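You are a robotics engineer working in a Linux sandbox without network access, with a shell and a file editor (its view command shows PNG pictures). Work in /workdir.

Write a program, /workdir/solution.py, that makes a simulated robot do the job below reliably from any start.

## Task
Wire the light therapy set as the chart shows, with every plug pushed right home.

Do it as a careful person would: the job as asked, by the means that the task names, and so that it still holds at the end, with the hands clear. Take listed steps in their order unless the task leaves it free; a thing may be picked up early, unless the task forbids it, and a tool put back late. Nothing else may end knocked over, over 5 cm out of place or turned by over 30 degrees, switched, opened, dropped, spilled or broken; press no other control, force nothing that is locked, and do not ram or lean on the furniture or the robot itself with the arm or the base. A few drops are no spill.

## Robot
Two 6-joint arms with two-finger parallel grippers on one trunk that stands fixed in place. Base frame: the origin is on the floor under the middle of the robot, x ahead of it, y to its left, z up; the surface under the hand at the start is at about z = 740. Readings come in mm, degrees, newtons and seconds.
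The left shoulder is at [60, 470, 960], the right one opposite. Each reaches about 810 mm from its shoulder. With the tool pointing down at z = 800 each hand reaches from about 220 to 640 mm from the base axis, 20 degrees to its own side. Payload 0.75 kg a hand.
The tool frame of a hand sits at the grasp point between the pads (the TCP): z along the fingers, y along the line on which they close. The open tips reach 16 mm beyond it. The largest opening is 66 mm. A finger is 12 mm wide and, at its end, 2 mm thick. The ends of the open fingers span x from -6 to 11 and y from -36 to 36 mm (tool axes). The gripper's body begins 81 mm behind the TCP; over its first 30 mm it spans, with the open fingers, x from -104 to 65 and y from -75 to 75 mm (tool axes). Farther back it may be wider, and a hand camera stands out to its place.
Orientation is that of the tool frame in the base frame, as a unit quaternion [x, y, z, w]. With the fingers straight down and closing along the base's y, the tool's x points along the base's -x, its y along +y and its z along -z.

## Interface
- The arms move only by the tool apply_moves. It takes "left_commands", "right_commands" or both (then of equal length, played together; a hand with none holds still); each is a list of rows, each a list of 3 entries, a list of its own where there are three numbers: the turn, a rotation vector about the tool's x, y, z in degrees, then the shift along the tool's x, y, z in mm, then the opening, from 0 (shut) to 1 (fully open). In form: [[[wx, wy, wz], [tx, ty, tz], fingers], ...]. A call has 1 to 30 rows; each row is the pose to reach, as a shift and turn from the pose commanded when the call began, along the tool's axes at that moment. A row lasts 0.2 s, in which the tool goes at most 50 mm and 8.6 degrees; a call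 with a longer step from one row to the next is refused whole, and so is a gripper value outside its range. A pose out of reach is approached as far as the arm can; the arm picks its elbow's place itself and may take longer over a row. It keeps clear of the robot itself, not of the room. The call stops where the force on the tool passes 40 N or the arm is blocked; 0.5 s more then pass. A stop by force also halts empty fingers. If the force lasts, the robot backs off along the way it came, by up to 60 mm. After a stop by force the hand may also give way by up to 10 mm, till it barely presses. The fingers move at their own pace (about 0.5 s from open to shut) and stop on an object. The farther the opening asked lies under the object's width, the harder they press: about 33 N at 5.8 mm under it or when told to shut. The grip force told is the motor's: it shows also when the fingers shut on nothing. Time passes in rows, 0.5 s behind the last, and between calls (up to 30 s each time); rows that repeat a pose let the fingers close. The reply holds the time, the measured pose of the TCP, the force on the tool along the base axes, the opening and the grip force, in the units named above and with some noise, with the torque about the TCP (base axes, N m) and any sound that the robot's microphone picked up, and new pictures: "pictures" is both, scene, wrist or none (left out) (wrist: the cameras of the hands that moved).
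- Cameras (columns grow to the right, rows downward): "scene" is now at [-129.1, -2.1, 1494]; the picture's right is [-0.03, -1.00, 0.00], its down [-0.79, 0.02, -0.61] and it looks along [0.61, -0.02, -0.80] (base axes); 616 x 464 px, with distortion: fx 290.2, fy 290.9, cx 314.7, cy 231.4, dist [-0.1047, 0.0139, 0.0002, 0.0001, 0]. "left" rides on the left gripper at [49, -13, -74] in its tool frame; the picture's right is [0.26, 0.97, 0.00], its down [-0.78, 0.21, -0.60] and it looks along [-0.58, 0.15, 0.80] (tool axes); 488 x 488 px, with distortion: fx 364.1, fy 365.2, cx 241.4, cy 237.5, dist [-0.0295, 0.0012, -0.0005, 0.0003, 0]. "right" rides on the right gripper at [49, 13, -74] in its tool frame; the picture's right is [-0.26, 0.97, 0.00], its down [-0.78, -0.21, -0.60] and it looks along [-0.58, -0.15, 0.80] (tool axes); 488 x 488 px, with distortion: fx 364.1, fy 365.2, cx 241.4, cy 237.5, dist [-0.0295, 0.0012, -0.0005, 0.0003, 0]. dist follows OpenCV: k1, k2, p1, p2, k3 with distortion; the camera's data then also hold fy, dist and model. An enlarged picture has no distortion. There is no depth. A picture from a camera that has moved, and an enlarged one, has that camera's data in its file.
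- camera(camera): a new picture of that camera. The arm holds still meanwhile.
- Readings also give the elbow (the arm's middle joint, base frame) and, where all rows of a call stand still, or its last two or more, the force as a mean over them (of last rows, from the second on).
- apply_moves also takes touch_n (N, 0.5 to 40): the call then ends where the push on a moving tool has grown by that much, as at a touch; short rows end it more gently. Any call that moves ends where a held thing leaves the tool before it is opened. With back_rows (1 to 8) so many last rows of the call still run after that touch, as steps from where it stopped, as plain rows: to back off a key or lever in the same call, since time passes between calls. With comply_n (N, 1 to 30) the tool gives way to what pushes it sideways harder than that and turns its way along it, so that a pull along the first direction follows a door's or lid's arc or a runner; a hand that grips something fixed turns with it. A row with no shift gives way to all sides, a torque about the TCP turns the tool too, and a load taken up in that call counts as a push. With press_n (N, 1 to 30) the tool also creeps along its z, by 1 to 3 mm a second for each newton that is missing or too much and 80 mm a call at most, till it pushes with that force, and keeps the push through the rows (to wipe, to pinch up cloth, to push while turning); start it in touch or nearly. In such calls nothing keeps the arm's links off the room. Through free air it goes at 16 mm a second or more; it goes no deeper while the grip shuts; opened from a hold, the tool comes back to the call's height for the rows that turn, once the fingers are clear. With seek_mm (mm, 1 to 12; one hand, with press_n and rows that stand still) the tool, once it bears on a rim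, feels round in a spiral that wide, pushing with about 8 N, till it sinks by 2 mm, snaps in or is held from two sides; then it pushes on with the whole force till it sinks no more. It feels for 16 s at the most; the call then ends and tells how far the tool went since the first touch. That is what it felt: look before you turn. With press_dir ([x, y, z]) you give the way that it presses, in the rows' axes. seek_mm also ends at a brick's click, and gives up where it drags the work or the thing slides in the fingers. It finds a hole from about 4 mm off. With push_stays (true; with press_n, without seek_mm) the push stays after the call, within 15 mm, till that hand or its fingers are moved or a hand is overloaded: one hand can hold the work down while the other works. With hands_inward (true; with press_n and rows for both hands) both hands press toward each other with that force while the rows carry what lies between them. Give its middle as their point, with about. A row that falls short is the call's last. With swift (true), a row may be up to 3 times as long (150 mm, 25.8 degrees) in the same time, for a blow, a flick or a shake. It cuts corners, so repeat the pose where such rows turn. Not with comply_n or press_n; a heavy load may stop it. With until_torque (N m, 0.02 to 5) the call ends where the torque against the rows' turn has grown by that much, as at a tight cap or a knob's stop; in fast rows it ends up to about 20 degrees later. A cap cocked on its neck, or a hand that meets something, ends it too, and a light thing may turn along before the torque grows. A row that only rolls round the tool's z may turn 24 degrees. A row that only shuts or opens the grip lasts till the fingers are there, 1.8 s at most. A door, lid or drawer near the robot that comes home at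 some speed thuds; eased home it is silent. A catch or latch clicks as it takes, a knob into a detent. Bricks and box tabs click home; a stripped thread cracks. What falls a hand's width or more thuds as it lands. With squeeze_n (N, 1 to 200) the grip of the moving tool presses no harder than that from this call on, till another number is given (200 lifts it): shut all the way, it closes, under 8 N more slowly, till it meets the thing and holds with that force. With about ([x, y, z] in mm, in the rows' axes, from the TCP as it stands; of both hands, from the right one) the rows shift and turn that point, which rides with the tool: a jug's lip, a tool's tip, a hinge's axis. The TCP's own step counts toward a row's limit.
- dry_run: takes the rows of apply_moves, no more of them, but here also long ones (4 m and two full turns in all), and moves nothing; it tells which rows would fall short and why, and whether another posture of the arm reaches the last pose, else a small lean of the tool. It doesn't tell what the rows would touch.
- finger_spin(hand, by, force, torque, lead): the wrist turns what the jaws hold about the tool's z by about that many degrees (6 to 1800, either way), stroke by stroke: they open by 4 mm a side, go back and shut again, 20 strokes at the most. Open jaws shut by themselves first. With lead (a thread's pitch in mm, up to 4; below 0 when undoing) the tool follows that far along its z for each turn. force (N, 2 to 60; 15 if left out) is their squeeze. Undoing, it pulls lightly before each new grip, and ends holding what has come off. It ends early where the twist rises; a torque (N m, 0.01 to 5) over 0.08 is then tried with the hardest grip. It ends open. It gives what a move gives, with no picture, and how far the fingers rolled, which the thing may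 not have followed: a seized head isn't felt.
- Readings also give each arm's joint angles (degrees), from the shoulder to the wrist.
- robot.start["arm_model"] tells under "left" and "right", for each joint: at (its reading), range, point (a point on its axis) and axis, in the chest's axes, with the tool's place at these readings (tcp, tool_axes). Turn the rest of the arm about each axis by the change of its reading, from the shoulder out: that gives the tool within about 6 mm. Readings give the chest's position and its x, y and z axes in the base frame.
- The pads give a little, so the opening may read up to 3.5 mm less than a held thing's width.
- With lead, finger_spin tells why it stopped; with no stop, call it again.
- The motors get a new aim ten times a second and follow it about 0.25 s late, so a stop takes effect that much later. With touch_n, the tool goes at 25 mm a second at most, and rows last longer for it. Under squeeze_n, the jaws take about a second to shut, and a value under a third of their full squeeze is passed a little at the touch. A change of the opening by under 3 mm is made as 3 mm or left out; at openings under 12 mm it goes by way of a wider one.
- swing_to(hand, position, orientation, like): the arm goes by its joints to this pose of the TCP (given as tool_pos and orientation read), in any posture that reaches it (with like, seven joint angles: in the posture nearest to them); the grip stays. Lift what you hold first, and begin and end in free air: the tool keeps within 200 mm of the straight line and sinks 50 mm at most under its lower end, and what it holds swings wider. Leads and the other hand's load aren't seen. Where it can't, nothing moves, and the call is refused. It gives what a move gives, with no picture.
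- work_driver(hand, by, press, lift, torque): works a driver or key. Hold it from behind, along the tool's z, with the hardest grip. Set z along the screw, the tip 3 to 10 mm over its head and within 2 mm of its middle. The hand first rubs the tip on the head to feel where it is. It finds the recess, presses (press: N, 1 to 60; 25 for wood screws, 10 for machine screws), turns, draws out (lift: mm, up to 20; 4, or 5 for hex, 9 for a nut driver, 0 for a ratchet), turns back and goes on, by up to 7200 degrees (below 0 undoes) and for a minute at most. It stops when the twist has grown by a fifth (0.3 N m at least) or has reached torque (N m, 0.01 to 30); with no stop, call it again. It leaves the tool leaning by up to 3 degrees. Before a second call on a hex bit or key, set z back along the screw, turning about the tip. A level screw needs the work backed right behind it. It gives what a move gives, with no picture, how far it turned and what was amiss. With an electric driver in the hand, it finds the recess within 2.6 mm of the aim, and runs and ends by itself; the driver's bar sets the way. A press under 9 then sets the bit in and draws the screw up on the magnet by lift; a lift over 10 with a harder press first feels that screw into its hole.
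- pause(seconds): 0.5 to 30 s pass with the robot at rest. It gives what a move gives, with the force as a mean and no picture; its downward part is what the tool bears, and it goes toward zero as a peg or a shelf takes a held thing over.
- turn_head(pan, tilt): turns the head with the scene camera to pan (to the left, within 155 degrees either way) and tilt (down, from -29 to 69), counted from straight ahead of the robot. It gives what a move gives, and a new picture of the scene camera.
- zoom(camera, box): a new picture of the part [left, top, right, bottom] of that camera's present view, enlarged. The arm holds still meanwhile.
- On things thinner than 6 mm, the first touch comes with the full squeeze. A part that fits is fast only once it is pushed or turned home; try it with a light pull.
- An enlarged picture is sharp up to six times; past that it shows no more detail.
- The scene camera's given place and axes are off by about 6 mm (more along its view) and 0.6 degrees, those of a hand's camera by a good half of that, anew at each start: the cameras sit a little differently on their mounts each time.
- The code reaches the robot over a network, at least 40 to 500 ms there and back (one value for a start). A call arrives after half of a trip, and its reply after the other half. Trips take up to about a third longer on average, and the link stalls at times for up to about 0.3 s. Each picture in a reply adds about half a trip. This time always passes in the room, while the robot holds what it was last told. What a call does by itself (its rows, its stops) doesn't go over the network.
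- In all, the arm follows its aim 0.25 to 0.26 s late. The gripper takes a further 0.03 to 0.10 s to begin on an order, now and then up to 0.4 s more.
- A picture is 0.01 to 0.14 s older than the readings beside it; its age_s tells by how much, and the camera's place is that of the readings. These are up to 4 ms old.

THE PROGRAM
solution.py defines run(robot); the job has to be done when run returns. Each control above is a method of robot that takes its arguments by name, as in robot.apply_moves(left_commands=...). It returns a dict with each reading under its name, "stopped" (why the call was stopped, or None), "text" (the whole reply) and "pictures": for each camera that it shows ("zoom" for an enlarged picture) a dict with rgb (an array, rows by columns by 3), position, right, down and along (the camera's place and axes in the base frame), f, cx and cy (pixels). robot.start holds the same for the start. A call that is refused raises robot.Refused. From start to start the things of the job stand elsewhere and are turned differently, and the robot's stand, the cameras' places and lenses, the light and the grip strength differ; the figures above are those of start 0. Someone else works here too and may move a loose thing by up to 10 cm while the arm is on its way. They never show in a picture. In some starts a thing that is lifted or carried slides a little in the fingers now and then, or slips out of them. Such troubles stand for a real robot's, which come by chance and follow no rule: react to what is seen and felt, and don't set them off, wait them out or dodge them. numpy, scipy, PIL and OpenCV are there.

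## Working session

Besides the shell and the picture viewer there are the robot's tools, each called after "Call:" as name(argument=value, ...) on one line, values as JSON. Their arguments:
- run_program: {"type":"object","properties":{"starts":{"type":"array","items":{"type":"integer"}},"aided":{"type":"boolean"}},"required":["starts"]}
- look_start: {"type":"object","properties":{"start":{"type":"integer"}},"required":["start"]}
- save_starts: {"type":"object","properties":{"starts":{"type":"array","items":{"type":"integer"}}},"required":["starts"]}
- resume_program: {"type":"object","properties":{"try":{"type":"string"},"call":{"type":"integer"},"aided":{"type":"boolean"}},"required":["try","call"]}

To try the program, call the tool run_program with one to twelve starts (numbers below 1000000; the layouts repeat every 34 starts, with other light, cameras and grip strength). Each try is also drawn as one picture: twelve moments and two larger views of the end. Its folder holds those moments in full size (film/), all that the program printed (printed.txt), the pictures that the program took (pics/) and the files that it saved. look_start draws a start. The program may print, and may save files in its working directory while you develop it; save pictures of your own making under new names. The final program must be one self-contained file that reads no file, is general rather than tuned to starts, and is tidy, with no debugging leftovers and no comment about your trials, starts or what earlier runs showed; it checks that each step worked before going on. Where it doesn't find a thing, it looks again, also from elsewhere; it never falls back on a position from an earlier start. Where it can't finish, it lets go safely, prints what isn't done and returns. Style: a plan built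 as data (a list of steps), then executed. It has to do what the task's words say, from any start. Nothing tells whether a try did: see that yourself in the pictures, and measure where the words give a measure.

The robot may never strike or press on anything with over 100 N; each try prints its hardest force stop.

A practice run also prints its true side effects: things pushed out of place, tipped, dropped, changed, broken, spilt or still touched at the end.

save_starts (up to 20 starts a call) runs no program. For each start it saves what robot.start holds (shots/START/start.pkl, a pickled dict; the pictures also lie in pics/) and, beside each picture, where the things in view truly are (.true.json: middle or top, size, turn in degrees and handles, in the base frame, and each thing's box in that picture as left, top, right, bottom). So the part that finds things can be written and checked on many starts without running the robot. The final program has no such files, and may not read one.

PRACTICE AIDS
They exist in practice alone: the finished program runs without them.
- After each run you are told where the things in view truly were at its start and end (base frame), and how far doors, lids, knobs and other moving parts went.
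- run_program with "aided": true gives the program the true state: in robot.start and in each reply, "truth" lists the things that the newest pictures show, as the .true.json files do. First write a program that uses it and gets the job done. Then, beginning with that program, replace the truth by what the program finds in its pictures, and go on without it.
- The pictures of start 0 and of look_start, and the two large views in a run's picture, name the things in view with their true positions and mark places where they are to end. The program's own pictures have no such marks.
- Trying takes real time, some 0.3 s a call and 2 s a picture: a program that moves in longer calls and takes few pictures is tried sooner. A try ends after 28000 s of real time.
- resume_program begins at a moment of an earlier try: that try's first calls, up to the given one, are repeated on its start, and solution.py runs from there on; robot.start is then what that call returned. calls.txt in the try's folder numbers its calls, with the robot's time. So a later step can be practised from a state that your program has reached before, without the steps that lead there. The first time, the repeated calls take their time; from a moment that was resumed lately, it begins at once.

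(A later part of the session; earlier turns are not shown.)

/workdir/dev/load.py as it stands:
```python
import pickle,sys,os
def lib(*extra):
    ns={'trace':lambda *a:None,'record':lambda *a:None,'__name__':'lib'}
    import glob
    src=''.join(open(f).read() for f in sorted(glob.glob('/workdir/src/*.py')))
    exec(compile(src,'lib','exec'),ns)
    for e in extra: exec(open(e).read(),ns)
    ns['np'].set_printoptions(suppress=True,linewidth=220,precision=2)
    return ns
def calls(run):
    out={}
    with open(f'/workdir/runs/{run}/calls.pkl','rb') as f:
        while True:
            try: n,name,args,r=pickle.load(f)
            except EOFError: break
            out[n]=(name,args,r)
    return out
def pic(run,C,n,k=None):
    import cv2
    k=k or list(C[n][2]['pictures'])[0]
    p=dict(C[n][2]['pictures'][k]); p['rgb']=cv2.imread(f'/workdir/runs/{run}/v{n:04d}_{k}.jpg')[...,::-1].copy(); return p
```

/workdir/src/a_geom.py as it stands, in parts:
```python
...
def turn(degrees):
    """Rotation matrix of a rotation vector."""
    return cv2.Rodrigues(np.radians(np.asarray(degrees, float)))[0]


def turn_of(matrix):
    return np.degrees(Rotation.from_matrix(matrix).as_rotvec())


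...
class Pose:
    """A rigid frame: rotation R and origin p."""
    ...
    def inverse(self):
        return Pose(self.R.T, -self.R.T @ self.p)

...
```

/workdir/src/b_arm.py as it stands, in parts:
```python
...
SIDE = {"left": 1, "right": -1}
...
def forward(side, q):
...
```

```bash
cd /workdir/runs/013_start12 && grep -v "leads\|candidate\|^survey\|^    \[" trace.txt | cut -c1-190 | sed 's/light cont/C/; s/ plug//g' | tail -n +135 | grep -v " at -" | head -150
```

```text
ferry left [340.93  38.54 756.5 ] 0 [375.  140.  756.5] 60.0
hover [np.float64(0.94)] [344.4   35.39 755.21] [-3.19 -3.42 -1.29 -0.01 -0.45 -1.57]
close 0.89 [344.52  35.04 757.16] [-0.33 -0.13  1.95  0.   -0.63  0.03]
down [0.62 0.32 0.44] [-5.5, 11.1, 3.4]
shut 19.2 [-17.48   0.     8.81]
SETBACK the fingers did not shut on the blue alone
STEP ('blue panel', 'blue')
way inf ['left', 20, 0] [344.61  38.93 756.5 ] least 0.05
ferry left [344.61  38.93 756.5 ] 0 [375.  140.  756.5] 60.0
hover [np.float64(0.97)] [347.01  35.81 756.21] [-3.14 -2.39 -0.29 -0.   -0.16  0.06]
close 0.77 [347.45  35.57 757.15] [-0.24 -0.44  0.95 -0.   -1.21 -0.21]
down [ 1.77 -1.82  7.26] [-3.8, 4.9, 10.2]
down [ 1.77 -1.82  7.16] [-3.7, 6.8, 12.3]
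down [ 1.67 -1.82  7.16] [-3.6, 4.1, 11.6]
shut 13.5 [-20.04   0.    16.21]
STEP ('blue panel', 'blue')
way 0.05 ['left', 25, 0] [365.54 141.77 756.5 ] least 0.05
inspect blue panel 0.59 [ 8.26 -7.44  0.78 -0.43 -1.53 -1.24] [520.07 202.91 740.78]
hover [np.float64(0.98)] [369.59 139.56 755.47] [-0.06 -4.61 -1.03  0.02 -0.75  3.11]
close 0.96 [368.76 138.33 757.17] [-1.44  0.24  1.73  0.    0.52  0.01]
down [-0.01 -0.5  -0.09] [0.6, -1.0, 4.0]
shut 13.5 [-15.76  -0.    18.55]
sight 0.71 0.6 [ 0.45  0.93 -0.47  0.    0.41  0.25]
sight socket [np.float64(0.78), np.float64(0.72), np.float64(0.83)] [ 0.6  -0.16 -0.34]
  [s0235]
sight 0.71 0.68 [-0.17 -0.02  0.08  0.    0.06  0.01]
sight socket [np.float64(0.83), np.float64(0.48), np.float64(0.7)] [-0.19  0.34  0.15]
  [s0238]
#238 sighted tip [-19.54   1.96  -1.75] tilt [ 0.41 -0.3 ] F [-4.13  6.28  2.36] [('blue', [467, 188, 767]), ('blue light', [560, 218, 813])]
#242 poke 2 tip [2.4  0.44 0.12] tilt [ 0.05 -0.04] F [-3.39  4.34  3.12] [('blue', [488, 194, 770]), ('blue light', [560, 218, 813])]
#243 poke 5 tip [ 4.65  0.75 -0.11] tilt [-0.07 -0.03] F [-4.54  7.48  2.98] [('blue', [490, 195, 769]), ('blue light', [560, 218, 813])]
#244 F=0.0 tip [ 8.65  0.67 -0.21] tilt [-0.17 -0.01] F [-5.16  7.58  2.49] [('blue', [494, 196, 769]), ('blue light', [560, 218, 813])]
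#245 F=0.0 tip [11.8   0.22 -0.6 ] tilt [-0.22 -0.16] F [-5.61  9.32  2.92] [('blue', [497, 197, 769]), ('blue light', [560, 218, 813])]
#246 F=0.0 tip [12.29  0.38 -0.71] tilt [-0.18 -0.25] F [-8.66 10.69  5.31] [('blue', [497, 197, 769]), ('blue light', [560, 218, 813])]
#247 F=1.5 tip [12.76  0.44 -0.73] tilt [-0.06 -0.25] F [-7.05  9.08  3.26] [('blue', [498, 197, 769]), ('blue light', [560, 218, 813])]
#248 F=3.0 tip [13.68  0.52 -0.56] tilt [ 0.34 -0.28] F [-5.94  1.82 -0.13] [('blue', [498, 197, 769]), ('blue light', [560, 218, 813])]
#249 F=4.5 tip [15.49  0.61 -0.78] tilt [-0.3  -0.13] F [-10.38   8.42   2.14] [('blue', [500, 198, 769]), ('blue light', [560, 218, 813])]
#250 F=4.5 tip [15.96  0.54 -0.8 ] tilt [-0.19 -0.14] F [-10.03   7.77   3.63] [('blue', [501, 198, 769]), ('blue light', [560, 218, 813])]
#251 F=6.0 tip [18.58  0.94 -0.58] tilt [ 0.04 -0.01] F [-10.03   7.03   1.52] [('blue', [503, 199, 769]), ('blue light', [560, 218, 813])]
#252 F=6.0 tip [19.07  0.84 -0.48] tilt [-0.18  0.11] F [-9.77  5.04  1.2 ] [('blue', [504, 199, 769]), ('blue light', [560, 218, 813])]
#253 F=7.5 tip [19.41  0.75 -0.68] tilt [-0.26  0.03] F [-15.27  11.05   2.89] [('blue', [504, 199, 769]), ('blue light', [560, 218, 813])]
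#254 F=9.0 tip [19.51  0.63 -0.76] tilt [-0.5  -0.21] F [-13.32   5.09   1.79] [('blue', [504, 200, 769]), ('blue light', [560, 218, 813])]
#255 F=10.5 tip [20.79  0.76 -0.72] tilt [-0.17  0.01] F [-14.73   8.11   1.75] [('blue', [505, 200, 769]), ('blue light', [560, 218, 813])]
#256 F=10.5 tip [20.92  0.71 -0.73] tilt [-0.3  -0.01] F [-17.16   9.04   1.73] [('blue', [505, 200, 769]), ('blue light', [560, 218, 813])]
#257 F=12.0 tip [21.71  0.57 -0.54] tilt [-0.49 -0.09] F [-19.79  10.8    3.11] [('blue', [506, 200, 770]), ('blue light', [560, 218, 813])]
#258 F=13.5 tip [33.08  5.22  0.61] tilt [0.39 0.16] F [-13.26   6.12  -0.9 ] [('blue', [516, 207, 770]), ('blue light', [568, 224, 813])]
#259 F=13.5 tip [45.77  8.11  0.73] tilt [0.09 0.57] F [-13.49   7.79   0.62] [('blue', [526, 214, 770]), ('blue light', [576, 230, 813])]
#260 relax tip [45.8   7.89  0.63] tilt [0.09 0.57] F [ 1.87 -4.13  0.02] [('blue', [526, 214, 770]), ('blue light', [576, 230, 813])]
  [s0263]
RESULT blue panel blue snap 0 force 13.5 gap [-6.45  0.31 -1.65] 0.45 0.32 moved [10.43  7.27 -0.26  6.39  0.86 -0.84]
STEP ('controller', 'red')
way 5.15 ['left', 35, -24] [318.51  57.71 756.5 ] least 0.5
inspect controller 0.89 [ 7.41 -7.03  0.1  -0.21 -0.08 -1.03] [543.04   4.44 740.1 ]
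hover [np.float64(0.94)] [323.22  49.99 756.93] [ 5.76  6.97  0.43 -0.    0.03  2.08]
close 0.87 [323.82  50.41 757.56] [-0.57  0.45  0.63 -0.   -0.44 -0.07]
down [1.87 0.45 0.59] [-4.8, 5.8, 4.4]
shut 13.5 [-13.5   -0.    22.28]
sight 0.74 0.32 [ 0.33  0.66  0.27 -0.    0.27 -0.23]
sight socket [np.float64(0.88), np.float64(0.49), np.float64(0.8)] [ 0.42  0.9  -0.37]
  [s0282]
sight 0.72 0.32 [-0.01  0.02  0.01  0.   -0.01  0.04]
sight socket [np.float64(0.89), np.float64(0.42), np.float64(0.83)] [-0.04  0.08  0.16]
  [s0285]
#285 sighted tip [-19.44   0.33  -2.2 ] tilt [0.22 0.05] F [-7.6  10.49  3.85] [('red', [481, -67, 767]), ('C', [600, 1, 782])]
#289 poke 2 tip [ 1.29 -0.25 -0.34] tilt [-0.06 -0.17] F [-9.96 12.3   3.16] [('red', [501, -69, 769]), ('C', [600, 1, 782])]
#290 poke 5 tip [ 1.4  -0.59 -0.54] tilt [ 0.1  -0.48] F [-14.97  17.08   7.08] [('red', [501, -69, 769]), ('C', [600, 1, 782])]
#291 poke F tip [ 1.36 -0.56 -0.65] tilt [ 0.02 -0.47] F [-9.09  5.55  4.23] [('red', [501, -69, 769]), ('C', [600, 1, 782])]
#295 poke 2 tip [-0.62 -2.7   2.98] tilt [-0.02 -0.19] F [-10.63  11.94   3.06] [('red', [499, -71, 773]), ('C', [600, 1, 782])]
#296 poke 5 tip [-0.31 -4.58  2.08] tilt [-0.22 -0.37] F [-12.9   13.86   3.97] [('red', [499, -73, 772]), ('C', [600, 1, 782])]
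#297 poke F tip [3.16 0.92 0.64] tilt [-0.06  0.2 ] F [  7.78 -15.08  -7.47] [('red', [503, -68, 770]), ('C', [600, 1, 782])]
#298 F=0.0 tip [8.67 0.38 0.74] tilt [ 0.02 -0.1 ] F [-10.63  13.15   2.86] [('red', [509, -69, 770]), ('C', [600, 1, 782])]
#299 F=0.0 tip [11.16  0.08  0.13] tilt [ 0.11 -0.3 ] F [-15.94  17.91   6.29] [('red', [511, -70, 770]), ('C', [600, 1, 782])]
#300 F=0.0 tip [13.95 -0.08  0.32] tilt [ 0.19 -0.33] F [-14.34  15.54   4.38] [('red', [514, -70, 770]), ('C', [600, 1, 782])]
#301 F=0.0 tip [17.26 -0.38 -0.02] tilt [ 0.15 -0.29] F [-15.73  17.73   6.29] [('red', [517, -70, 770]), ('C', [600, 1, 782])]
#302 F=0.0 tip [17.85 -0.82 -0.67] tilt [ 0.21 -0.76] F [-20.63  22.33   7.21] [('red', [517, -71, 770]), ('C', [600, 1, 782])]
#303 F=1.5 tip [17.84 -0.52 -0.65] tilt [ 0.46 -0.58] F [  3.67 -10.33  -1.04] [('red', [518, -71, 770]), ('C', [600, 1, 782])]
#304 F=3.0 tip [17.86 -0.64 -0.58] tilt [ 0.09 -0.41] F [  3.37 -11.55  -2.75] [('red', [518, -71, 770]), ('C', [600, 1, 782])]
#305 F=4.5 tip [17.83 -0.71 -0.59] tilt [ 0.   -0.41] F [-19.1   14.84   5.18] [('red', [518, -71, 770]), ('C', [600, 1, 782])]
#306 F=6.0 tip [18.34 -0.58 -0.53] tilt [ 0.25 -0.19] F [-17.05  13.1    5.37] [('red', [518, -71, 770]), ('C', [600, 1, 782])]
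#307 F=7.5 tip [19.62 -0.98 -0.66] tilt [ 0.1  -0.27] F [-22.5   18.37   5.6 ] [('red', [519, -71, 770]), ('C', [601, 1, 782])]
#308 F=7.5 tip [20.11 -0.94 -0.72] tilt [-0.17 -0.11] F [-17.27  10.98   4.16] [('red', [520, -71, 769]), ('C', [601, 1, 782])]
#309 F=9.0 tip [21.24 -0.77 -0.44] tilt [-0.    0.04] F [-16.77   8.62   4.05] [('red', [521, -71, 770]), ('C', [601, 1, 782])]
#310 F=9.0 tip [21.56 -1.   -0.62] tilt [-0.23 -0.07] F [-22.35  15.28   3.69] [('red', [521, -71, 770]), ('C', [601, 1, 782])]
#311 F=10.5 tip [22.31 -1.09 -0.51] tilt [-0.21  0.07] F [-23.89  14.55   3.29] [('red', [522, -71, 770]), ('C', [601, 1, 782])]
#312 F=12.0 tip [24.36 -1.23 -0.2 ] tilt [-0.28  0.11] F [-25.08  13.14   3.98] [('red', [524, -72, 770]), ('C', [603, 1, 782])]
#313 F=12.0 tip [25.19 -1.8   0.07] tilt [-0.35  0.02] F [-24.72  14.78   2.89] [('red', [525, -72, 770]), ('C', [603, 1, 782])]
#314 F=13.5 tip [26.6  -2.16  0.1 ] tilt [-0.32  0.1 ] F [-25.65  12.8    2.48] [('red', [526, -73, 770]), ('C', [604, 1, 782])]
#315 F=13.5 tip [28.31 -2.53  0.21] tilt [-0.04  0.03] F [-24.13  13.73   2.18] [('red', [528, -73, 770]), ('C', [605, 0, 782])]
#316 F=13.5 tip [29.46 -2.55  0.18] tilt [ 0.13 -0.13] F [-26.57  14.12   2.49] [('red', [529, -74, 770]), ('C', [606, 0, 782])]
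#317 F=13.5 tip [30.36 -3.12  0.03] tilt [ 0.13 -0.15] F [-18.25   3.39  -0.06] [('red', [530, -74, 770]), ('C', [606, 0, 782])]
#318 F=15.0 tip [30.41 -3.27  0.22] tilt [-0.38 -0.08] F [-16.19   2.77  -3.67] [('red', [530, -74, 770]), ('C', [606, 0, 782])]
#319 F=16.5 tip [47.43 14.65  0.84] tilt [1.35 0.08] F [-10.33  -3.75  -7.6 ] [('red', [548, -59, 770]), ('C', [624, 16, 783])]
#320 relax tip [48.22 15.01  0.87] tilt [ 1.43 -0.13] F [-3.6   4.62 -0.38] [('red', [549, -59, 770]), ('C', [625, 16, 782])]
  [s0323]
RESULT controller red snap 0 force 16.5 gap [-0.24 -2.64  0.33] 0.02 0.09 moved [-0.68  7.32 -1.15  8.25 -0.23 -0.81]
STEP ('red panel', 'red')
SETBACK no loose red is to be seen
STEP ('red panel', 'red')
SETBACK no loose red is to be seen
STEP ('red panel', 'red')
SETBACK no loose red is to be seen
STEP ('controller', 'yellow')
way 2.12 ['right', 25, 24] [332.32 -41.93 756.5 ] least 2.1
inspect controller 0.8 [-1.47 -1.29  0.18 -0.06  0.1  -0.46] [559.07  22.01 740.18]
hover [np.float64(0.98)] [328.35 -41.17 757.62] [ 0.75  3.98  1.12 -0.   -0.61 -0.27]
close 0.96 [327.39 -42.09 758.95] [-0.91  0.95  1.34  0.   -0.22  0.16]
down [-0.02 -0.01 -0.06] [-4.1, -5.8, 4.2]
shut 13.5 [-15.34  -0.    18.48]
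sight 0.95 0.53 [ 0.27  0.37 -0.34  0.    0.01  0.57]
sight socket [np.float64(0.98), np.float64(0.61), np.float64(0.7)] [-0.12 -0.09  0.08]
  [s0348]
sight 0.92 0.55 [-0.12  0.03  0.05  0.    0.04  0.03]
sight socket [np.float64(0.96), np.float64(0.46), np.float64(0.58)] [-0.24 -0.09  0.12]
  [s0351]
#351 sighted tip [-18.63  -0.34   0.19] tilt [-0.35 -0.16] F [-8.52 -8.1   3.58] [('yellow plu', [519, -6, 770]), ('C', [625, 16, 782])]
#355 poke 2 tip [ 1.05  0.5  -0.14] tilt [-0.07 -0.15] F [-10.67 -10.25   2.97] [('yellow plu', [539, -6, 770]), ('C', [625, 16, 782])]
#356 poke 5 tip [ 1.51  1.04 -0.63] tilt [-0.1  -0.37] F [-14.54 -11.84   4.36] [('yellow plu', [539, -6, 770]), ('C', [625, 16, 782])]
#357 poke F tip [ 1.69  1.05 -0.74] tilt [ 0.12 -0.33] F [-5.48 -0.73 -0.51] [('yellow plu', [539, -6, 770]), ('C', [625, 16, 782])]
#361 poke 2 tip [ 2.38 -0.28 -0.15] tilt [ 0.07 -0.12] F [-10.59  -9.65   3.87] [('yellow plu', [540, -7, 770]), ('C', [625, 16, 782])]
#362 poke 5 tip [ 3.57  0.24 -0.25] tilt [ 0.03 -0.34] F [-14.26 -10.94   5.36] [('yellow plu', [541, -7, 770]), ('C', [625, 16, 782])]
#363 F=0.0 tip [ 5.21  0.68 -0.73] tilt [-0.04 -0.67] F [-17.86 -15.52   5.85] [('yellow plu', [543, -6, 770]), ('C', [625, 16, 782])]
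#364 F=0.0 tip [ 6.94  0.98 -1.35] tilt [-0.06 -0.66] F [-17.38 -14.61   5.85] [('yellow plu', [545, -6, 769]), ('C', [625, 16, 782])]
#365 F=0.0 tip [ 7.67  0.88 -1.25] tilt [ 0.16 -0.09] F [ 9.57 10.33 -5.27] [('yellow plu', [545, -6, 769]), ('C', [625, 16, 782])]
#366 F=1.5 tip [ 7.53  0.68 -1.23] tilt [ 0.13 -0.2 ] F [-13.78  -9.42  -1.14] [('yellow plu', [545, -6, 769]), ('C', [625, 16, 782])]
#367 F=3.0 tip [ 7.57  0.38 -1.13] tilt [-0.06 -0.46] F [-14.59  -9.34  -2.14] [('yellow plu', [545, -6, 769]), ('C', [625, 16, 782])]
#368 F=4.5 tip [ 7.82  0.31 -1.01] tilt [-0.22 -0.36] F [-10.45  -6.54  -2.43] [('yellow plu', [545, -7, 770]), ('C', [625, 16, 782])]
#369 F=6.0 tip [ 7.93  0.31 -1.01] tilt [-0.22 -0.36] F [-16.29  -9.08  -1.34] [('yellow plu', [546, -7, 770]), ('C', [625, 16, 782])]
#370 F=7.5 tip [ 9.41  0.11 -1.15] tilt [ 0.29 -0.04] F [-12.51  -4.09  -2.23] [('yellow plu', [547, -7, 770]), ('C', [625, 16, 782])]
#371 F=7.5 tip [10.59  0.35 -1.28] tilt [0.18 0.04] F [-19.84 -11.76   2.45] [('yellow plu', [548, -7, 769]), ('C', [625, 16, 782])]
#372 F=7.5 tip [11.16  0.44 -1.36] tilt [0.03 0.03] F [-26.25 -15.81   5.34] [('yellow plu', [548, -7, 769]), ('C', [625, 16, 782])]
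#373 F=9.0 tip [12.41  0.35 -1.28] tilt [ 0.14 -0.27] F [-23.33 -12.04   1.04] [('yellow plu', [550, -7, 770]), ('C', [625, 16, 782])]
#374 F=9.0 tip [13.24  0.14 -1.09] tilt [ 0.01 -0.18] F [-24.48 -14.07  -1.16] [('yellow plu', [551, -7, 770]), ('C', [625, 16, 782])]
  #375 apply_moves None ['heard: snap']
#375 F=10.5 tip [15.19  0.3  -1.47] tilt [ 0.15 -0.17] F [-28.07 -14.85   1.83] [('yellow plu', [552, -7, 770]), ('C', [625, 16, 782])]
#376 relax tip [14.95  0.43 -0.63] tilt [ 0.11 -0.16] F [-2.75 -2.27  1.09] [('yellow plu', [552, -7, 770]), ('C', [625, 16, 782])]
  [s0379]
RESULT controller yellow snap 1 force 10.5 gap [ 0.28  0.31 -0.39] 0.83 0.91 moved [ 0.35 -0.58 -0.26  1.5  -0.57 -0.46]
STEP ('timer', 'yellow')
way 0.81 ['right', 15, 12] [239.7   -5.78 756.5 ] least 0.81
inspect timer 0.9 [-4.18 -3.34 -2.23 -0.15  0.51 -0.03] [ 541.36 -335.71  737.77]
hover [np.float64(0.98)] [238.32  -3.32 749.64] [ 2.82  0.08 -6.86  0.03  0.67 -4.55]
close 0.95 [238.41  -4.24 750.92] [-0.9   0.27  1.27  0.    3.46 -0.04]
down [-0.69  0.89  0.14] [-1.8, -2.2, 3.5]
shut 13.5 [-14.85   0.    15.01]
sight 0.95 0.73 [ 0.31  0.35 -0.59  0.01  1.04  0.57]
sight socket [np.float64(0.96), np.float64(0.68), np.float64(0.78)] [ 0.34  0.34 -0.28]
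  [s0398]
sight 0.95 0.74 [-0.04  0.02  0.02 -0.   -0.05  0.02]
sight socket [np.float64(0.96), np.float64(0.52), np.float64(0.66)] [-0.   -0.36 -0.27]
  [s0401]
```

```bash
cd /workdir/runs/013_start12 && grep -v "leads\|candidate\|^survey\|^    \[" trace.txt | cut -c1-190 | sed 's/light cont/C/; s/ plug//g' | tail -n 24 | grep -v " at -"; cat printed.txt | tail -30 | cut -c1-400; ls film | head -20
```

```text
shut 13.5 [-14.85   0.    15.01]
sight 0.95 0.73 [ 0.31  0.35 -0.59  0.01  1.04  0.57]
sight socket [np.float64(0.96), np.float64(0.68), np.float64(0.78)] [ 0.34  0.34 -0.28]
  [s0398]
sight 0.95 0.74 [-0.04  0.02  0.02 -0.   -0.05  0.02]
sight socket [np.float64(0.96), np.float64(0.52), np.float64(0.66)] [-0.   -0.36 -0.27]
  [s0401]
#401 sighted tip [-20.94   1.19   0.4 ] tilt [-0.45 -0.23] F [-8.26 -0.45  1.62] [('yellow plu', [495, -340, 771]), ('session ti', [585, -336, 782])]
#405 poke 2 tip [ 2.54 -0.39 -0.71] tilt [0.14 0.05] F [-8.69 -0.43  4.22] [('yellow plu', [518, -340, 770]), ('session ti', [585, -336, 782])]
#406 poke 5 tip [ 2.71 -0.28 -0.65] tilt [ 0.12 -0.4 ] F [-15.09  -3.01   5.96] [('yellow plu', [518, -340, 770]), ('session ti', [585, -336, 782])]
#407 poke F tip [ 7.28  0.3  -0.31] tilt [-1.29  0.29] F [-12.57  -0.36   2.09] [('yellow plu', [523, -339, 770]), ('session ti', [585, -336, 782])]
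#408 F=0.0 tip [ 8.02  0.13 -0.56] tilt [-0.01 -0.28] F [-12.78  -1.56   5.48] [('yellow plu', [524, -339, 770]), ('session ti', [585, -336, 782])]
#409 F=1.5 tip [ 9.38  0.21 -0.43] tilt [-0.62 -0.24] F [-13.37   0.18   5.58] [('yellow plu', [525, -339, 770]), ('session ti', [585, -336, 782])]
#410 F=1.5 tip [ 9.33  0.18 -0.54] tilt [-0.02 -0.41] F [-15.07  -2.71   5.96] [('yellow plu', [525, -339, 770]), ('session ti', [585, -336, 782])]
#411 F=3.0 tip [10.15  0.07 -0.51] tilt [-1.05 -0.5 ] F [-17.08  -1.17   7.04] [('yellow plu', [526, -339, 770]), ('session ti', [585, -336, 782])]
#412 F=4.5 tip [12.11  0.3  -0.46] tilt [0.19 0.3 ] F [-15.1   -3.11   6.26] [('yellow plu', [528, -339, 770]), ('session ti', [585, -336, 782])]
  #413 apply_moves None ['heard: snap']
#413 F=4.5 tip [14.31  0.29 -0.46] tilt [0.15 0.08] F [-18.8   -2.96   5.92] [('yellow plu', [530, -339, 770]), ('session ti', [585, -336, 782])]
#414 relax tip [14.28  0.1  -0.39] tilt [-0.06  0.06] F [-2.22 -1.46  2.28] [('yellow plu', [530, -339, 770]), ('session ti', [585, -336, 782])]
  [s0417]
RESULT timer yellow snap 1 force 4.5 gap [ 0.72  0.08 -1.09] 0.8 0.94 moved [ 0.31 -0.61 -0.25  4.67 -0.68 -0.23]
solution.py:555: RuntimeWarning: invalid value encountered in divide
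  return sum(zone * weight / zone.sum() for zone, weight in zones).astype(np.float32)
00_0s.png
01_26s.png
02_65s.png
03_90s.png
04_115s.png
05_143s.png
06_198s.png
07_245s.png
08_304s.png
09_380s.png
10_525s.png
11_609s.png
```

```bash
cd /workdir/runs/013_start12 && grep -v "leads\|candidate\|^survey\|^    \[" trace.txt | cut -c1-190 | sed 's/light cont/C/; s/ plug//g' | sed -n 20,134p | grep -v " at -\|^cal\|sight\|\[s0\|hover\|close\|down"
```

```text
STEP ('controller', 'black')
way 0.09 ['left', 25, 0] [374.05  38.43 756.5 ] least 0.09
inspect controller 0.72 [ 3.58 -7.38  2.04 -0.83 -1.2  -2.36] [529.89  -1.67 742.04]
shut 13.5 [-15.5   -0.    18.88]
#70 poke 2 tip [ 2.03  0.61 -0.5 ] tilt [ 0.19 -0.09] F [-9.3   8.17  3.41] [('black', [506, 79, 770]), ('C', [590, 0, 782])]
#71 poke 5 tip [ 2.85 -1.08 -1.12] tilt [ 0.24 -0.33] F [-9.22  5.84  4.98] [('black', [507, 77, 769]), ('C', [590, 0, 782])]
#72 poke F tip [ 2.94 -1.07 -1.23] tilt [ 0.04 -0.33] F [-1.35 -4.2  -1.73] [('black', [507, 77, 769]), ('C', [590, 0, 782])]
#76 poke 2 tip [ 0.69 -0.   -0.07] tilt [ 0.03 -0.2 ] F [-8.53  9.49  3.11] [('black', [505, 78, 770]), ('C', [590, 0, 782])]
#77 poke 5 tip [ 2.56 -0.19 -1.35] tilt [ 0.02 -0.31] F [-9.04  9.78  2.93] [('black', [507, 78, 769]), ('C', [590, 0, 782])]
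#78 poke F tip [3.82 0.43 0.23] tilt [ 0.12 -0.06] F [-12.67   8.54   0.49] [('black', [508, 78, 770]), ('C', [590, 0, 782])]
#79 F=0.0 tip [ 3.96  0.36 -0.07] tilt [ 0.25 -0.21] F [-11.21  10.6    5.19] [('black', [508, 78, 770]), ('C', [590, 0, 782])]
#80 F=1.5 tip [ 4.25  0.08 -0.39] tilt [ 0.04 -0.22] F [-13.25  11.48   4.14] [('black', [508, 78, 770]), ('C', [590, 0, 782])]
#81 F=3.0 tip [ 4.16 -0.22 -0.59] tilt [ 0.04 -0.22] F [-13.34   8.9    2.31] [('black', [508, 78, 770]), ('C', [590, 0, 782])]
#82 F=4.5 tip [ 4.14 -0.11 -0.6 ] tilt [-0.17 -0.22] F [-9.25  2.81  0.44] [('black', [509, 78, 770]), ('C', [590, 0, 782])]
#83 F=6.0 tip [ 4.14 -0.11 -0.6 ] tilt [ 0.26 -0.22] F [-8.41 -0.36 -0.53] [('black', [509, 78, 770]), ('C', [590, 0, 782])]
#84 F=7.5 tip [ 6.07  0.42 -0.92] tilt [-0.19  0.16] F [-2.74 -9.34 -1.37] [('black', [510, 79, 769]), ('C', [590, 0, 782])]
#85 F=7.5 tip [ 6.08  0.37 -0.91] tilt [-0.3   0.16] F [-16.49   8.21   3.87] [('black', [510, 79, 769]), ('C', [590, 0, 782])]
#86 F=9.0 tip [ 6.19  0.42 -0.92] tilt [-0.17  0.03] F [-23.79  13.46   4.6 ] [('black', [510, 79, 770]), ('C', [590, 0, 782])]
#87 F=10.5 tip [ 6.27  0.43 -0.96] tilt [-0.28 -0.08] F [-23.53  11.55   5.76] [('black', [510, 79, 770]), ('C', [590, 0, 782])]
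#88 F=12.0 tip [ 6.7   0.3  -0.84] tilt [-0.31 -0.07] F [-24.94  13.11   6.62] [('black', [511, 79, 770]), ('C', [590, 0, 782])]
#89 F=13.5 tip [ 7.3   0.32 -0.64] tilt [-0.18  0.03] F [-28.57  14.63   6.91] [('black', [511, 79, 770]), ('C', [590, 0, 782])]
#90 F=15.0 tip [10.89  1.22 -1.04] tilt [-0.22  0.28] F [-20.9    6.65   1.94] [('black', [515, 79, 769]), ('C', [591, 0, 782])]
#91 F=15.0 tip [16.01  2.58 -0.72] tilt [-0.22  0.53] F [-25.78  11.84   3.31] [('black', [520, 80, 769]), ('C', [594, 0, 782])]
  #92 apply_moves None ['heard: snap']
#92 F=15.0 tip [27.32  6.35 -1.15] tilt [-0.06  0.57] F [-17.95   6.84  -0.12] [('black', [531, 84, 769]), ('C', [599, 1, 782])]
#93 relax tip [28.79  6.82 -0.85] tilt [-0.07  0.8 ] F [ 5.6  -5.18 -0.49] [('black', [532, 84, 769]), ('C', [600, 1, 782])]
RESULT controller black snap 1 force 15.0 gap [-0.13  1.4  -0.04] 0.32 0.05 moved [ 8.17  6.52 -1.83 -3.96 -0.05 -0.96]
STEP ('power pack', 'black')
way 0.11 ['left', 20, 0] [437.99  18.64 756.5 ] least 0.11
inspect power pack 0.64 [11.12 -5.81 -0.08 -0.2  -0.11 -0.83] [517.56 362.32 739.92]
shut 13.5 [-14.64   0.    16.44]
#122 poke 2 tip [ 2.63 -0.02  0.32] tilt [-0.23  0.11] F [-6.7   5.53  1.93] [('black', [494, 354, 772]), ('power pack', [563, 379, 771])]
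#123 poke 5 tip [ 2.98 -0.17 -0.75] tilt [ 0.22 -0.02] F [-6.78  5.03  2.33] [('black', [495, 354, 771]), ('power pack', [563, 379, 771])]
#124 poke F tip [ 3.77 -0.4  -0.29] tilt [ 0.37 -0.4 ] F [-6.76  1.3  -0.08] [('black', [495, 354, 771]), ('power pack', [563, 379, 771])]
#125 F=0.0 tip [ 4.16  0.   -0.48] tilt [ 0.58 -0.23] F [-7.41  2.71  2.72] [('black', [496, 354, 771]), ('power pack', [563, 379, 771])]
#126 F=1.5 tip [ 4.27  0.01 -0.72] tilt [-0.2  -0.32] F [-4.71 -0.94 -0.79] [('black', [495, 354, 771]), ('power pack', [563, 379, 771])]
#127 F=3.0 tip [ 4.51  0.04 -0.63] tilt [ 0.58 -0.12] F [-4.71 -1.79 -1.4 ] [('black', [496, 354, 771]), ('power pack', [563, 379, 771])]
#128 F=4.5 tip [ 4.88  0.12 -0.94] tilt [ 0.3  -0.25] F [-10.62   3.56   1.03] [('black', [496, 354, 771]), ('power pack', [564, 379, 771])]
#129 F=6.0 tip [ 5.78  0.86 -1.03] tilt [-0.53  0.04] F [-13.42   4.9    2.64] [('black', [497, 356, 770]), ('power pack', [564, 380, 771])]
#130 F=7.5 tip [ 6.57  0.92 -1.57] tilt [ 0.19 -0.35] F [-15.21   4.39   2.75] [('black', [498, 356, 770]), ('power pack', [564, 380, 771])]
#131 F=9.0 tip [ 8.8   0.8  -0.81] tilt [ 0.32 -0.11] F [-14.79   7.01  -0.25] [('black', [500, 356, 771]), ('power pack', [565, 380, 771])]
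#132 F=9.0 tip [ 9.06  0.82 -1.49] tilt [ 0.31 -0.12] F [-17.77   5.54   3.25] [('black', [500, 356, 770]), ('power pack', [565, 380, 771])]
#133 F=10.5 tip [11.1   3.05 -1.31] tilt [ 0.42 -0.22] F [-14.98   3.89  -1.66] [('black', [501, 359, 770]), ('power pack', [567, 382, 771])]
#134 F=10.5 tip [11.94  2.91 -1.51] tilt [ 0.01 -0.18] F [-17.63   7.08   3.76] [('black', [502, 359, 770]), ('power pack', [567, 382, 771])]
#135 F=12.0 tip [18.12  4.34 -0.79] tilt [0.53 0.25] F [-13.98   4.58  -0.66] [('black', [507, 363, 771]), ('power pack', [573, 385, 771])]
#136 F=12.0 tip [24.71  4.15  0.25] tilt [0.49 0.37] F [-14.08   6.65  -2.25] [('black', [514, 365, 771]), ('power pack', [579, 387, 772])]
#137 relax tip [24.12  5.15 -0.55] tilt [0.72 0.14] F [ 0.04 -0.42 -5.9 ] [('black', [513, 366, 771]), ('power pack', [578, 387, 771])]
RESULT power pack black snap 0 force 12.0 gap [-0.36 -0.25 -0.26] 0.13 0.01 moved [-2.66  4.06 -1.22  8.07 -0.34  0.79]
STEP ('controller', 'blue')
way 3.39 ['right', 30, 24] [419.28 -52.66 756.5 ] least 0.52
inspect controller 0.86 [-2.17 -1.91  0.67  0.02  0.07 -0.27] [533.84  10.16 740.67]
shut 13.5 [-13.76   0.    19.34]
#166 poke 2 tip [ 2.48 -0.73  0.49] tilt [-0.03 -0.14] F [ -8.45 -12.42   2.59] [('blue', [510, 35, 770]), ('C', [600, 1, 782])]
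#167 poke 5 tip [4.24 0.14 0.2 ] tilt [-0.   -0.01] F [ -7.87 -12.08   3.29] [('blue', [512, 35, 770]), ('C', [600, 1, 782])]
#168 F=0.0 tip [ 9.11 -0.   -0.14] tilt [0.08 0.12] F [ -8.88 -12.05   3.09] [('blue', [517, 35, 770]), ('C', [600, 1, 782])]
#169 F=0.0 tip [11.36  0.78 -0.79] tilt [-0.12 -0.2 ] F [-15.14 -17.11   5.69] [('blue', [519, 35, 770]), ('C', [600, 1, 782])]
#170 F=0.0 tip [12.12  1.58 -1.78] tilt [-0.1  -0.29] F [-13.11 -14.66   5.59] [('blue', [520, 35, 769]), ('C', [600, 1, 782])]
#171 F=1.5 tip [12.23  1.24 -1.97] tilt [ 0.07 -0.3 ] F [-2.87  0.9  -0.7 ] [('blue', [520, 35, 769]), ('C', [600, 1, 782])]
#172 F=3.0 tip [12.35  1.1  -1.85] tilt [-0.16 -0.24] F [ 2.48 10.4  -3.  ] [('blue', [520, 35, 769]), ('C', [600, 1, 782])]
#173 F=4.5 tip [12.71  1.08 -1.86] tilt [ 0.29 -0.01] F [-1.59  5.6  -5.8 ] [('blue', [520, 35, 769]), ('C', [600, 1, 782])]
#174 F=6.0 tip [13.05  1.03 -2.05] tilt [ 0.16 -0.18] F [-5.09  2.55 -3.51] [('blue', [520, 35, 769]), ('C', [600, 1, 782])]
#175 F=7.5 tip [18.11 -0.98  0.29] tilt [-0.18  0.03] F [-10.41  -4.35  -4.91] [('blue', [525, 33, 770]), ('C', [600, 1, 782])]
#176 F=7.5 tip [20.42 -0.81  0.33] tilt [-0.02  0.29] F [-17.08 -13.74   3.18] [('blue', [528, 33, 770]), ('C', [600, 1, 782])]
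#177 F=7.5 tip [22.78 -0.76  0.17] tilt [-0.14  0.32] F [-19.72 -14.72   4.28] [('blue', [530, 33, 770]), ('C', [600, 1, 782])]
#178 F=7.5 tip [27.5  -0.6   0.19] tilt [-0.17  0.41] F [-12.15  -4.06   3.09] [('blue', [535, 33, 770]), ('C', [600, 1, 782])]
  #179 apply_moves None ['heard: snap']
#179 F=7.5 tip [30.17 -0.6   0.03] tilt [-0.08  0.13] F [-20.93 -16.01   3.48] [('blue', [537, 33, 770]), ('C', [600, 1, 782])]
#180 relax tip [29.75 -0.72  0.67] tilt [-0.3   0.01] F [ -8.66 -12.24   2.09] [('blue', [537, 33, 770]), ('C', [600, 1, 782])]
RESULT controller blue snap 1 force 7.5 gap [-0.69  0.07  0.1 ] 0.79 0.94 moved [-0.18 -0.81  0.08  3.6   0.74  0.06]
STEP ('blue panel', 'blue')
way inf ['left', 20, 0] [340.93  38.54 756.5 ] least 0.05
```

```bash
cd /workdir && cat > dev/t17.py <<'EOF'
exec(open('/workdir/dev/dv.py').read())
run=sys.argv[1]; C=calls(run)
def jac(side,q):
    P=forward(side,q); J=[]
    for d in np.eye(6)*0.01:
        Q=forward(side,q+d); J.append(np.r_[(Q.p-P.p)/1000, np.radians(turn_of(Q.R@P.R.T))]/np.radians(0.01))
    return np.array(J).T
for spec in sys.argv[2:]:
    name,a,b,yaw=spec.split(','); side=SIDE[name]; ax=turn([0,0,float(yaw)])
    print(spec)
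    for n in range(int(a),int(b)+1):
        r=C[n][2]
        if name+'_tool_pos' not in r: continue
        P=Pose(Rotation.from_quat(r[name+'_orientation']).as_matrix(),r[name+'_tool_pos']); q=inverse(side,P)
        J=jac(side,q); W=np.r_[r[name+'_wrist_force'],r[name+'_wrist_torque']]; tau=J.T@W
        tip=P([0,0,10])-P.p
        Jp=J[:3]+np.cross(J[3:].T,tip/1000).T
        fr=np.array([.35,2.8,1.8,.16,.18,.14])
        F=np.linalg.lstsq((Jp.T@ax)/fr[:,None],tau/fr,rcond=None)[0]
        if n==int(a): print('levers',(Jp.T@ax).T.round(2), q)
        print(n,(ax.T@P.p).round(1),'tau',tau.round(2),'F',F.round(1))
EOF
python3 dev/t17.py 013_start12 left,68,93,0 left,120,137,20 left,240,260,19
```

```text
left,68,93,0
levers [[-0.4  -0.12 -0.22 -0.12 -0.06  0.  ]
 [-0.43  0.14  0.26 -0.05  0.2   0.  ]
 [ 0.   -0.59 -0.32 -0.06 -0.04  0.  ]] [ 50.16  48.14  73.11 -31.29  43.44  66.5 ]
68 [488.4  68.  784.1] tau [-0.72  0.77  3.26  0.37  2.06  0.07] F [-7.4  8.5  1.6]
69 [491.9  67.2 784.2] tau [-0.82  0.75  3.23  0.39  2.04  0.08] F [-7.1  8.3  1.1]
70 [498.3  68.5 784.4] tau [0.02 0.23 2.9  0.45 1.93 0.04] F [-8.4  7.5  2.6]
71 [499.1  66.9 783.9] tau [ 0.79 -0.74  2.09  0.59  1.81  0.15] F [-9.4  6.7  3.6]
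72 [499.2  67.  783.8] tau [ 2.3   0.57 -0.22  0.59 -0.62  0.13] F [-1.2 -4.1 -2.7]
74 [490.1  67.4 781.4] tau [-0.3   0.92 -2.58 -0.45 -1.98 -0.03] F [ 9.4 -8.  -4.6]
75 [495.2  67.2 787.3] tau [ 0.73  1.72  0.2   0.2  -0.45 -0.07] F [ 1.  -2.6 -3.1]
76 [496.9  68.1 784.8] tau [-0.86  0.5   3.18  0.3   2.15  0.04] F [-7.6  8.9  2.3]
77 [498.8  67.9 783.6] tau [-0.84  0.74  3.42  0.33  2.28  0.05] F [-8.2  9.3  2.3]
78 [500.   68.4 785.1] tau [ 1.25  2.52  4.76  0.91  2.38 -0.09] F [-12.1   8.2   1.1]
79 [500.2  68.3 784.9] tau [-0.35 -0.25  3.33  0.39  2.47  0.05] F [-10.2  10.    4.5]
80 [500.5  68.1 784.6] tau [-0.02  0.75  4.32  0.76  2.82  0.15] F [-11.9  10.7   2.1]
81 [500.4  67.8 784.4] tau [ 1.31  1.59  4.4   0.85  2.48 -0.05] F [-12.8   8.7   2.9]
82 [500.4  68.  784.4] tau [2.21 1.48 2.76 0.9  1.38 0.07] F [-9.7  3.8  0.8]
83 [500.4  67.8 784.4] tau [ 3.32  1.82  2.42  1.06  1.02 -0.05] F [-10.1   1.8   0.7]
84 [502.2  68.4 783.9] tau [ 5.11  0.17 -0.93  1.04 -1.17  0.06] F [-4.2 -7.7 -1.5]
85 [502.2  68.4 783.9] tau [ 2.68  1.28  4.73  1.2   2.81 -0.03] F [-17.1   9.4   4.7]
86 [502.4  68.4 784. ] tau [3.22 2.21 7.08 1.73 3.99 0.07] F [-22.8  13.3   4.2]
87 [502.5  68.5 784. ] tau [3.8  1.6  6.55 1.73 4.   0.05] F [-24.2  13.3   6.5]
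88 [502.9  68.4 784.1] tau [3.7  1.45 6.93 1.89 4.26 0.08] F [-25.   14.1   5.5]
89 [503.5  68.3 784.3] tau [4.56 1.67 7.71 2.07 4.5  0.04] F [-27.7  14.7   6.7]
90 [507.   69.1 783.8] tau [4.78 2.98 6.12 2.17 3.18 0.2 ] F [-21.8   8.6   0.2]
91 [512.1  70.3 784.1] tau [4.64 3.06 7.52 2.12 3.89 0.01] F [-24.8  11.6   2.7]
92 [523.5  73.8 783.8] tau [3.61 3.76 5.99 1.78 2.94 0.02] F [-18.4   7.8  -1.1]
93 [524.9  74.2 784. ] tau [ 0.27 -1.11 -2.24 -0.38 -1.26 -0.04] F [ 4.8 -4.5  1. ]
left,120,137,20
levers [[-0.27 -0.13 -0.3  -0.09 -0.06  0.  ]
 [-0.36  0.13  0.29 -0.03  0.2  -0.  ]
 [-0.   -0.44 -0.25 -0.04 -0.02  0.  ]] [ 24.06  27.6  112.2  -34.2   28.6   69.09]
120 [569.8 154.8 783.7] tau [-0.49 -0.    2.25  0.42  1.09  0.19] F [-4.2  4.2 -1.5]
121 [572.1 154.  782.8] tau [-0.62  0.16  2.4   0.21  1.34  0.06] F [-5.1  5.5  2.3]
122 [579.6 154.3 784.2] tau [-0.28  0.59  3.01  0.44  1.32  0.11] F [-5.8  4.8 -0.6]
123 [580.  153.9 783.2] tau [ 0.05  0.39  2.81  0.32  1.22 -0.03] F [-6.2  4.4  2.1]
124 [580.8 153.8 783.8] tau [ 1.3   1.3   2.65  0.51  0.92 -0.04] F [-7.7  2.1  1.5]
125 [581.3 154.  783.6] tau [ 0.97  0.25  2.49  0.43  1.11 -0.04] F [-8.1  3.3  4. ]
126 [581.5 154.3 783.4] tau [1.48 0.97 1.46 0.51 0.31 0.07] F [-5.2 -0.3 -0.7]
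127 [581.6 154.  783.4] tau [1.78 1.43 1.67 0.63 0.36 0.02] F [-6.2 -0.4 -1.3]
128 [582.  154.3 783.1] tau [1.45 1.57 4.16 0.76 1.57 0.01] F [-11.3   4.3   2. ]
129 [582.8 155.2 782.9] tau [ 1.72  1.51  5.11  0.99  1.98 -0.  ] F [-14.2   5.6   2.5]
130 [583.7 155.1 782.5] tau [2.34 1.58 5.42 1.06 2.07 0.01] F [-16.1   5.3   3.9]
131 [585.9 154.9 783.2] tau [1.36 3.08 6.66 1.15 2.37 0.01] F [-14.6   6.7  -1.6]
132 [586.1 154.9 782.5] tau [2.56 1.85 6.41 1.23 2.48 0.02] F [-18.7   6.5   4.5]
133 [588.2 157.1 782.7] tau [2.4  3.54 6.4  1.31 2.1  0.05] F [-15.7   4.6  -2.2]
134 [589.1 157.1 782.5] tau [1.83 1.79 6.67 1.3  2.72 0.13] F [-18.    7.6   2. ]
135 [595.1 158.2 783. ] tau [1.81 3.02 6.   1.16 2.12 0.07] F [-14.6   5.2  -1.5]
136 [601.6 158.1 784. ] tau [ 1.19  3.75  6.72  1.02  2.32 -0.02] F [-13.6   6.2  -2.5]
137 [601.1 159.  783.3] tau [ 0.31  2.81  1.54  0.18  0.11 -0.14] F [-0.4 -0.4 -4.8]
left,240,260,19
levers [[-0.41 -0.08 -0.16 -0.12  0.03 -0.  ]
 [-0.29  0.17  0.35  0.02  0.21  0.  ]
 [-0.   -0.5  -0.27 -0.07  0.01 -0.  ]] [ 46.55  37.27  96.12 -43.65  40.19  93.68]
240 [495.4  11.7 783.5] tau [-0.47 -0.07  1.23  0.25  0.85  0.1 ] F [-2.   4.3  1.1]
241 [499.1  12.6 784.5] tau [-0.07  0.48  2.74  0.57  1.27  0.07] F [-4.5  6.6  1. ]
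242 [504.   13.1 784.2] tau [ 0.   -0.5   1.28  0.34  0.92  0.1 ] F [-3.5  4.7  2.2]
243 [506.3  13.5 784. ] tau [-0.43  0.17  2.57  0.43  1.53  0.06] F [-4.6  7.6  2.9]
244 [510.3  13.5 784. ] tau [-0.23  0.52  2.87  0.54  1.55  0.03] F [-5.2  7.8  2.3]
245 [513.5  13.2 783.8] tau [-0.59  0.46  3.25  0.56  1.78  0.1 ] F [-5.2  8.8  2.1]
246 [514.   13.3 783.8] tau [ 0.24 -0.3   3.55  0.82  1.98  0.16] F [-8.1 10.   3.7]
247 [514.5  13.2 783.8] tau [ 0.29  0.49  3.44  0.58  1.68 -0.13] F [-6.9  8.4  4.1]
248 [515.4  13.  784. ] tau [1.72 1.02 1.81 0.77 0.48 0.08] F [-6.2  2.6 -0.2]
249 [517.2  13.6 783.7] tau [1.59 1.23 4.07 1.23 1.57 0.12] F [-10.1   8.1   0.6]
250 [517.7  13.4 783.7] tau [1.68 0.46 3.52 1.14 1.49 0.06] F [-10.    7.7   1.8]
251 [520.3  13.6 783.9] tau [1.88 1.31 3.73 1.36 1.2  0.13] F [-9.6  6.3 -2. ]
252 [520.7  13.6 783.9] tau [2.13 1.26 3.24 1.44 1.07 0.27] F [-9.8  5.7 -2.5]
253 [521.1  13.6 783.8] tau [2.76 1.78 5.66 1.74 2.11 0.08] F [-15.   10.8   1.8]
254 [521.3  13.7 783.9] tau [3.65 1.45 3.88 1.67 1.19 0.11] F [-13.8   6.3   0.4]
255 [522.5  13.5 783.8] tau [3.47 2.06 5.12 1.87 1.57 0.01] F [-14.9   8.2  -0.4]
256 [522.6  13.6 783.8] tau [3.97 2.31 5.73 2.15 1.81 0.2 ] F [-17.1   9.4  -0.5]
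257 [523.5  13.6 784.1] tau [4.67 2.06 6.34 2.27 2.04 0.09] F [-19.5  10.5   1.8]
258 [534.8  17.4 785.3] tau [ 3.38  2.92  4.91  1.74  1.24 -0.02] F [-13.3   6.2  -2. ]
259 [547.5  20.4 785.4] tau [2.79 2.38 5.04 1.61 1.61 0.01] F [-13.4   7.7  -0.5]
260 [547.5  20.2 785.3] tau [ 0.65 -1.01 -1.85 -0.32 -0.9   0.03] F [ 2.  -4.3  1.1]
```

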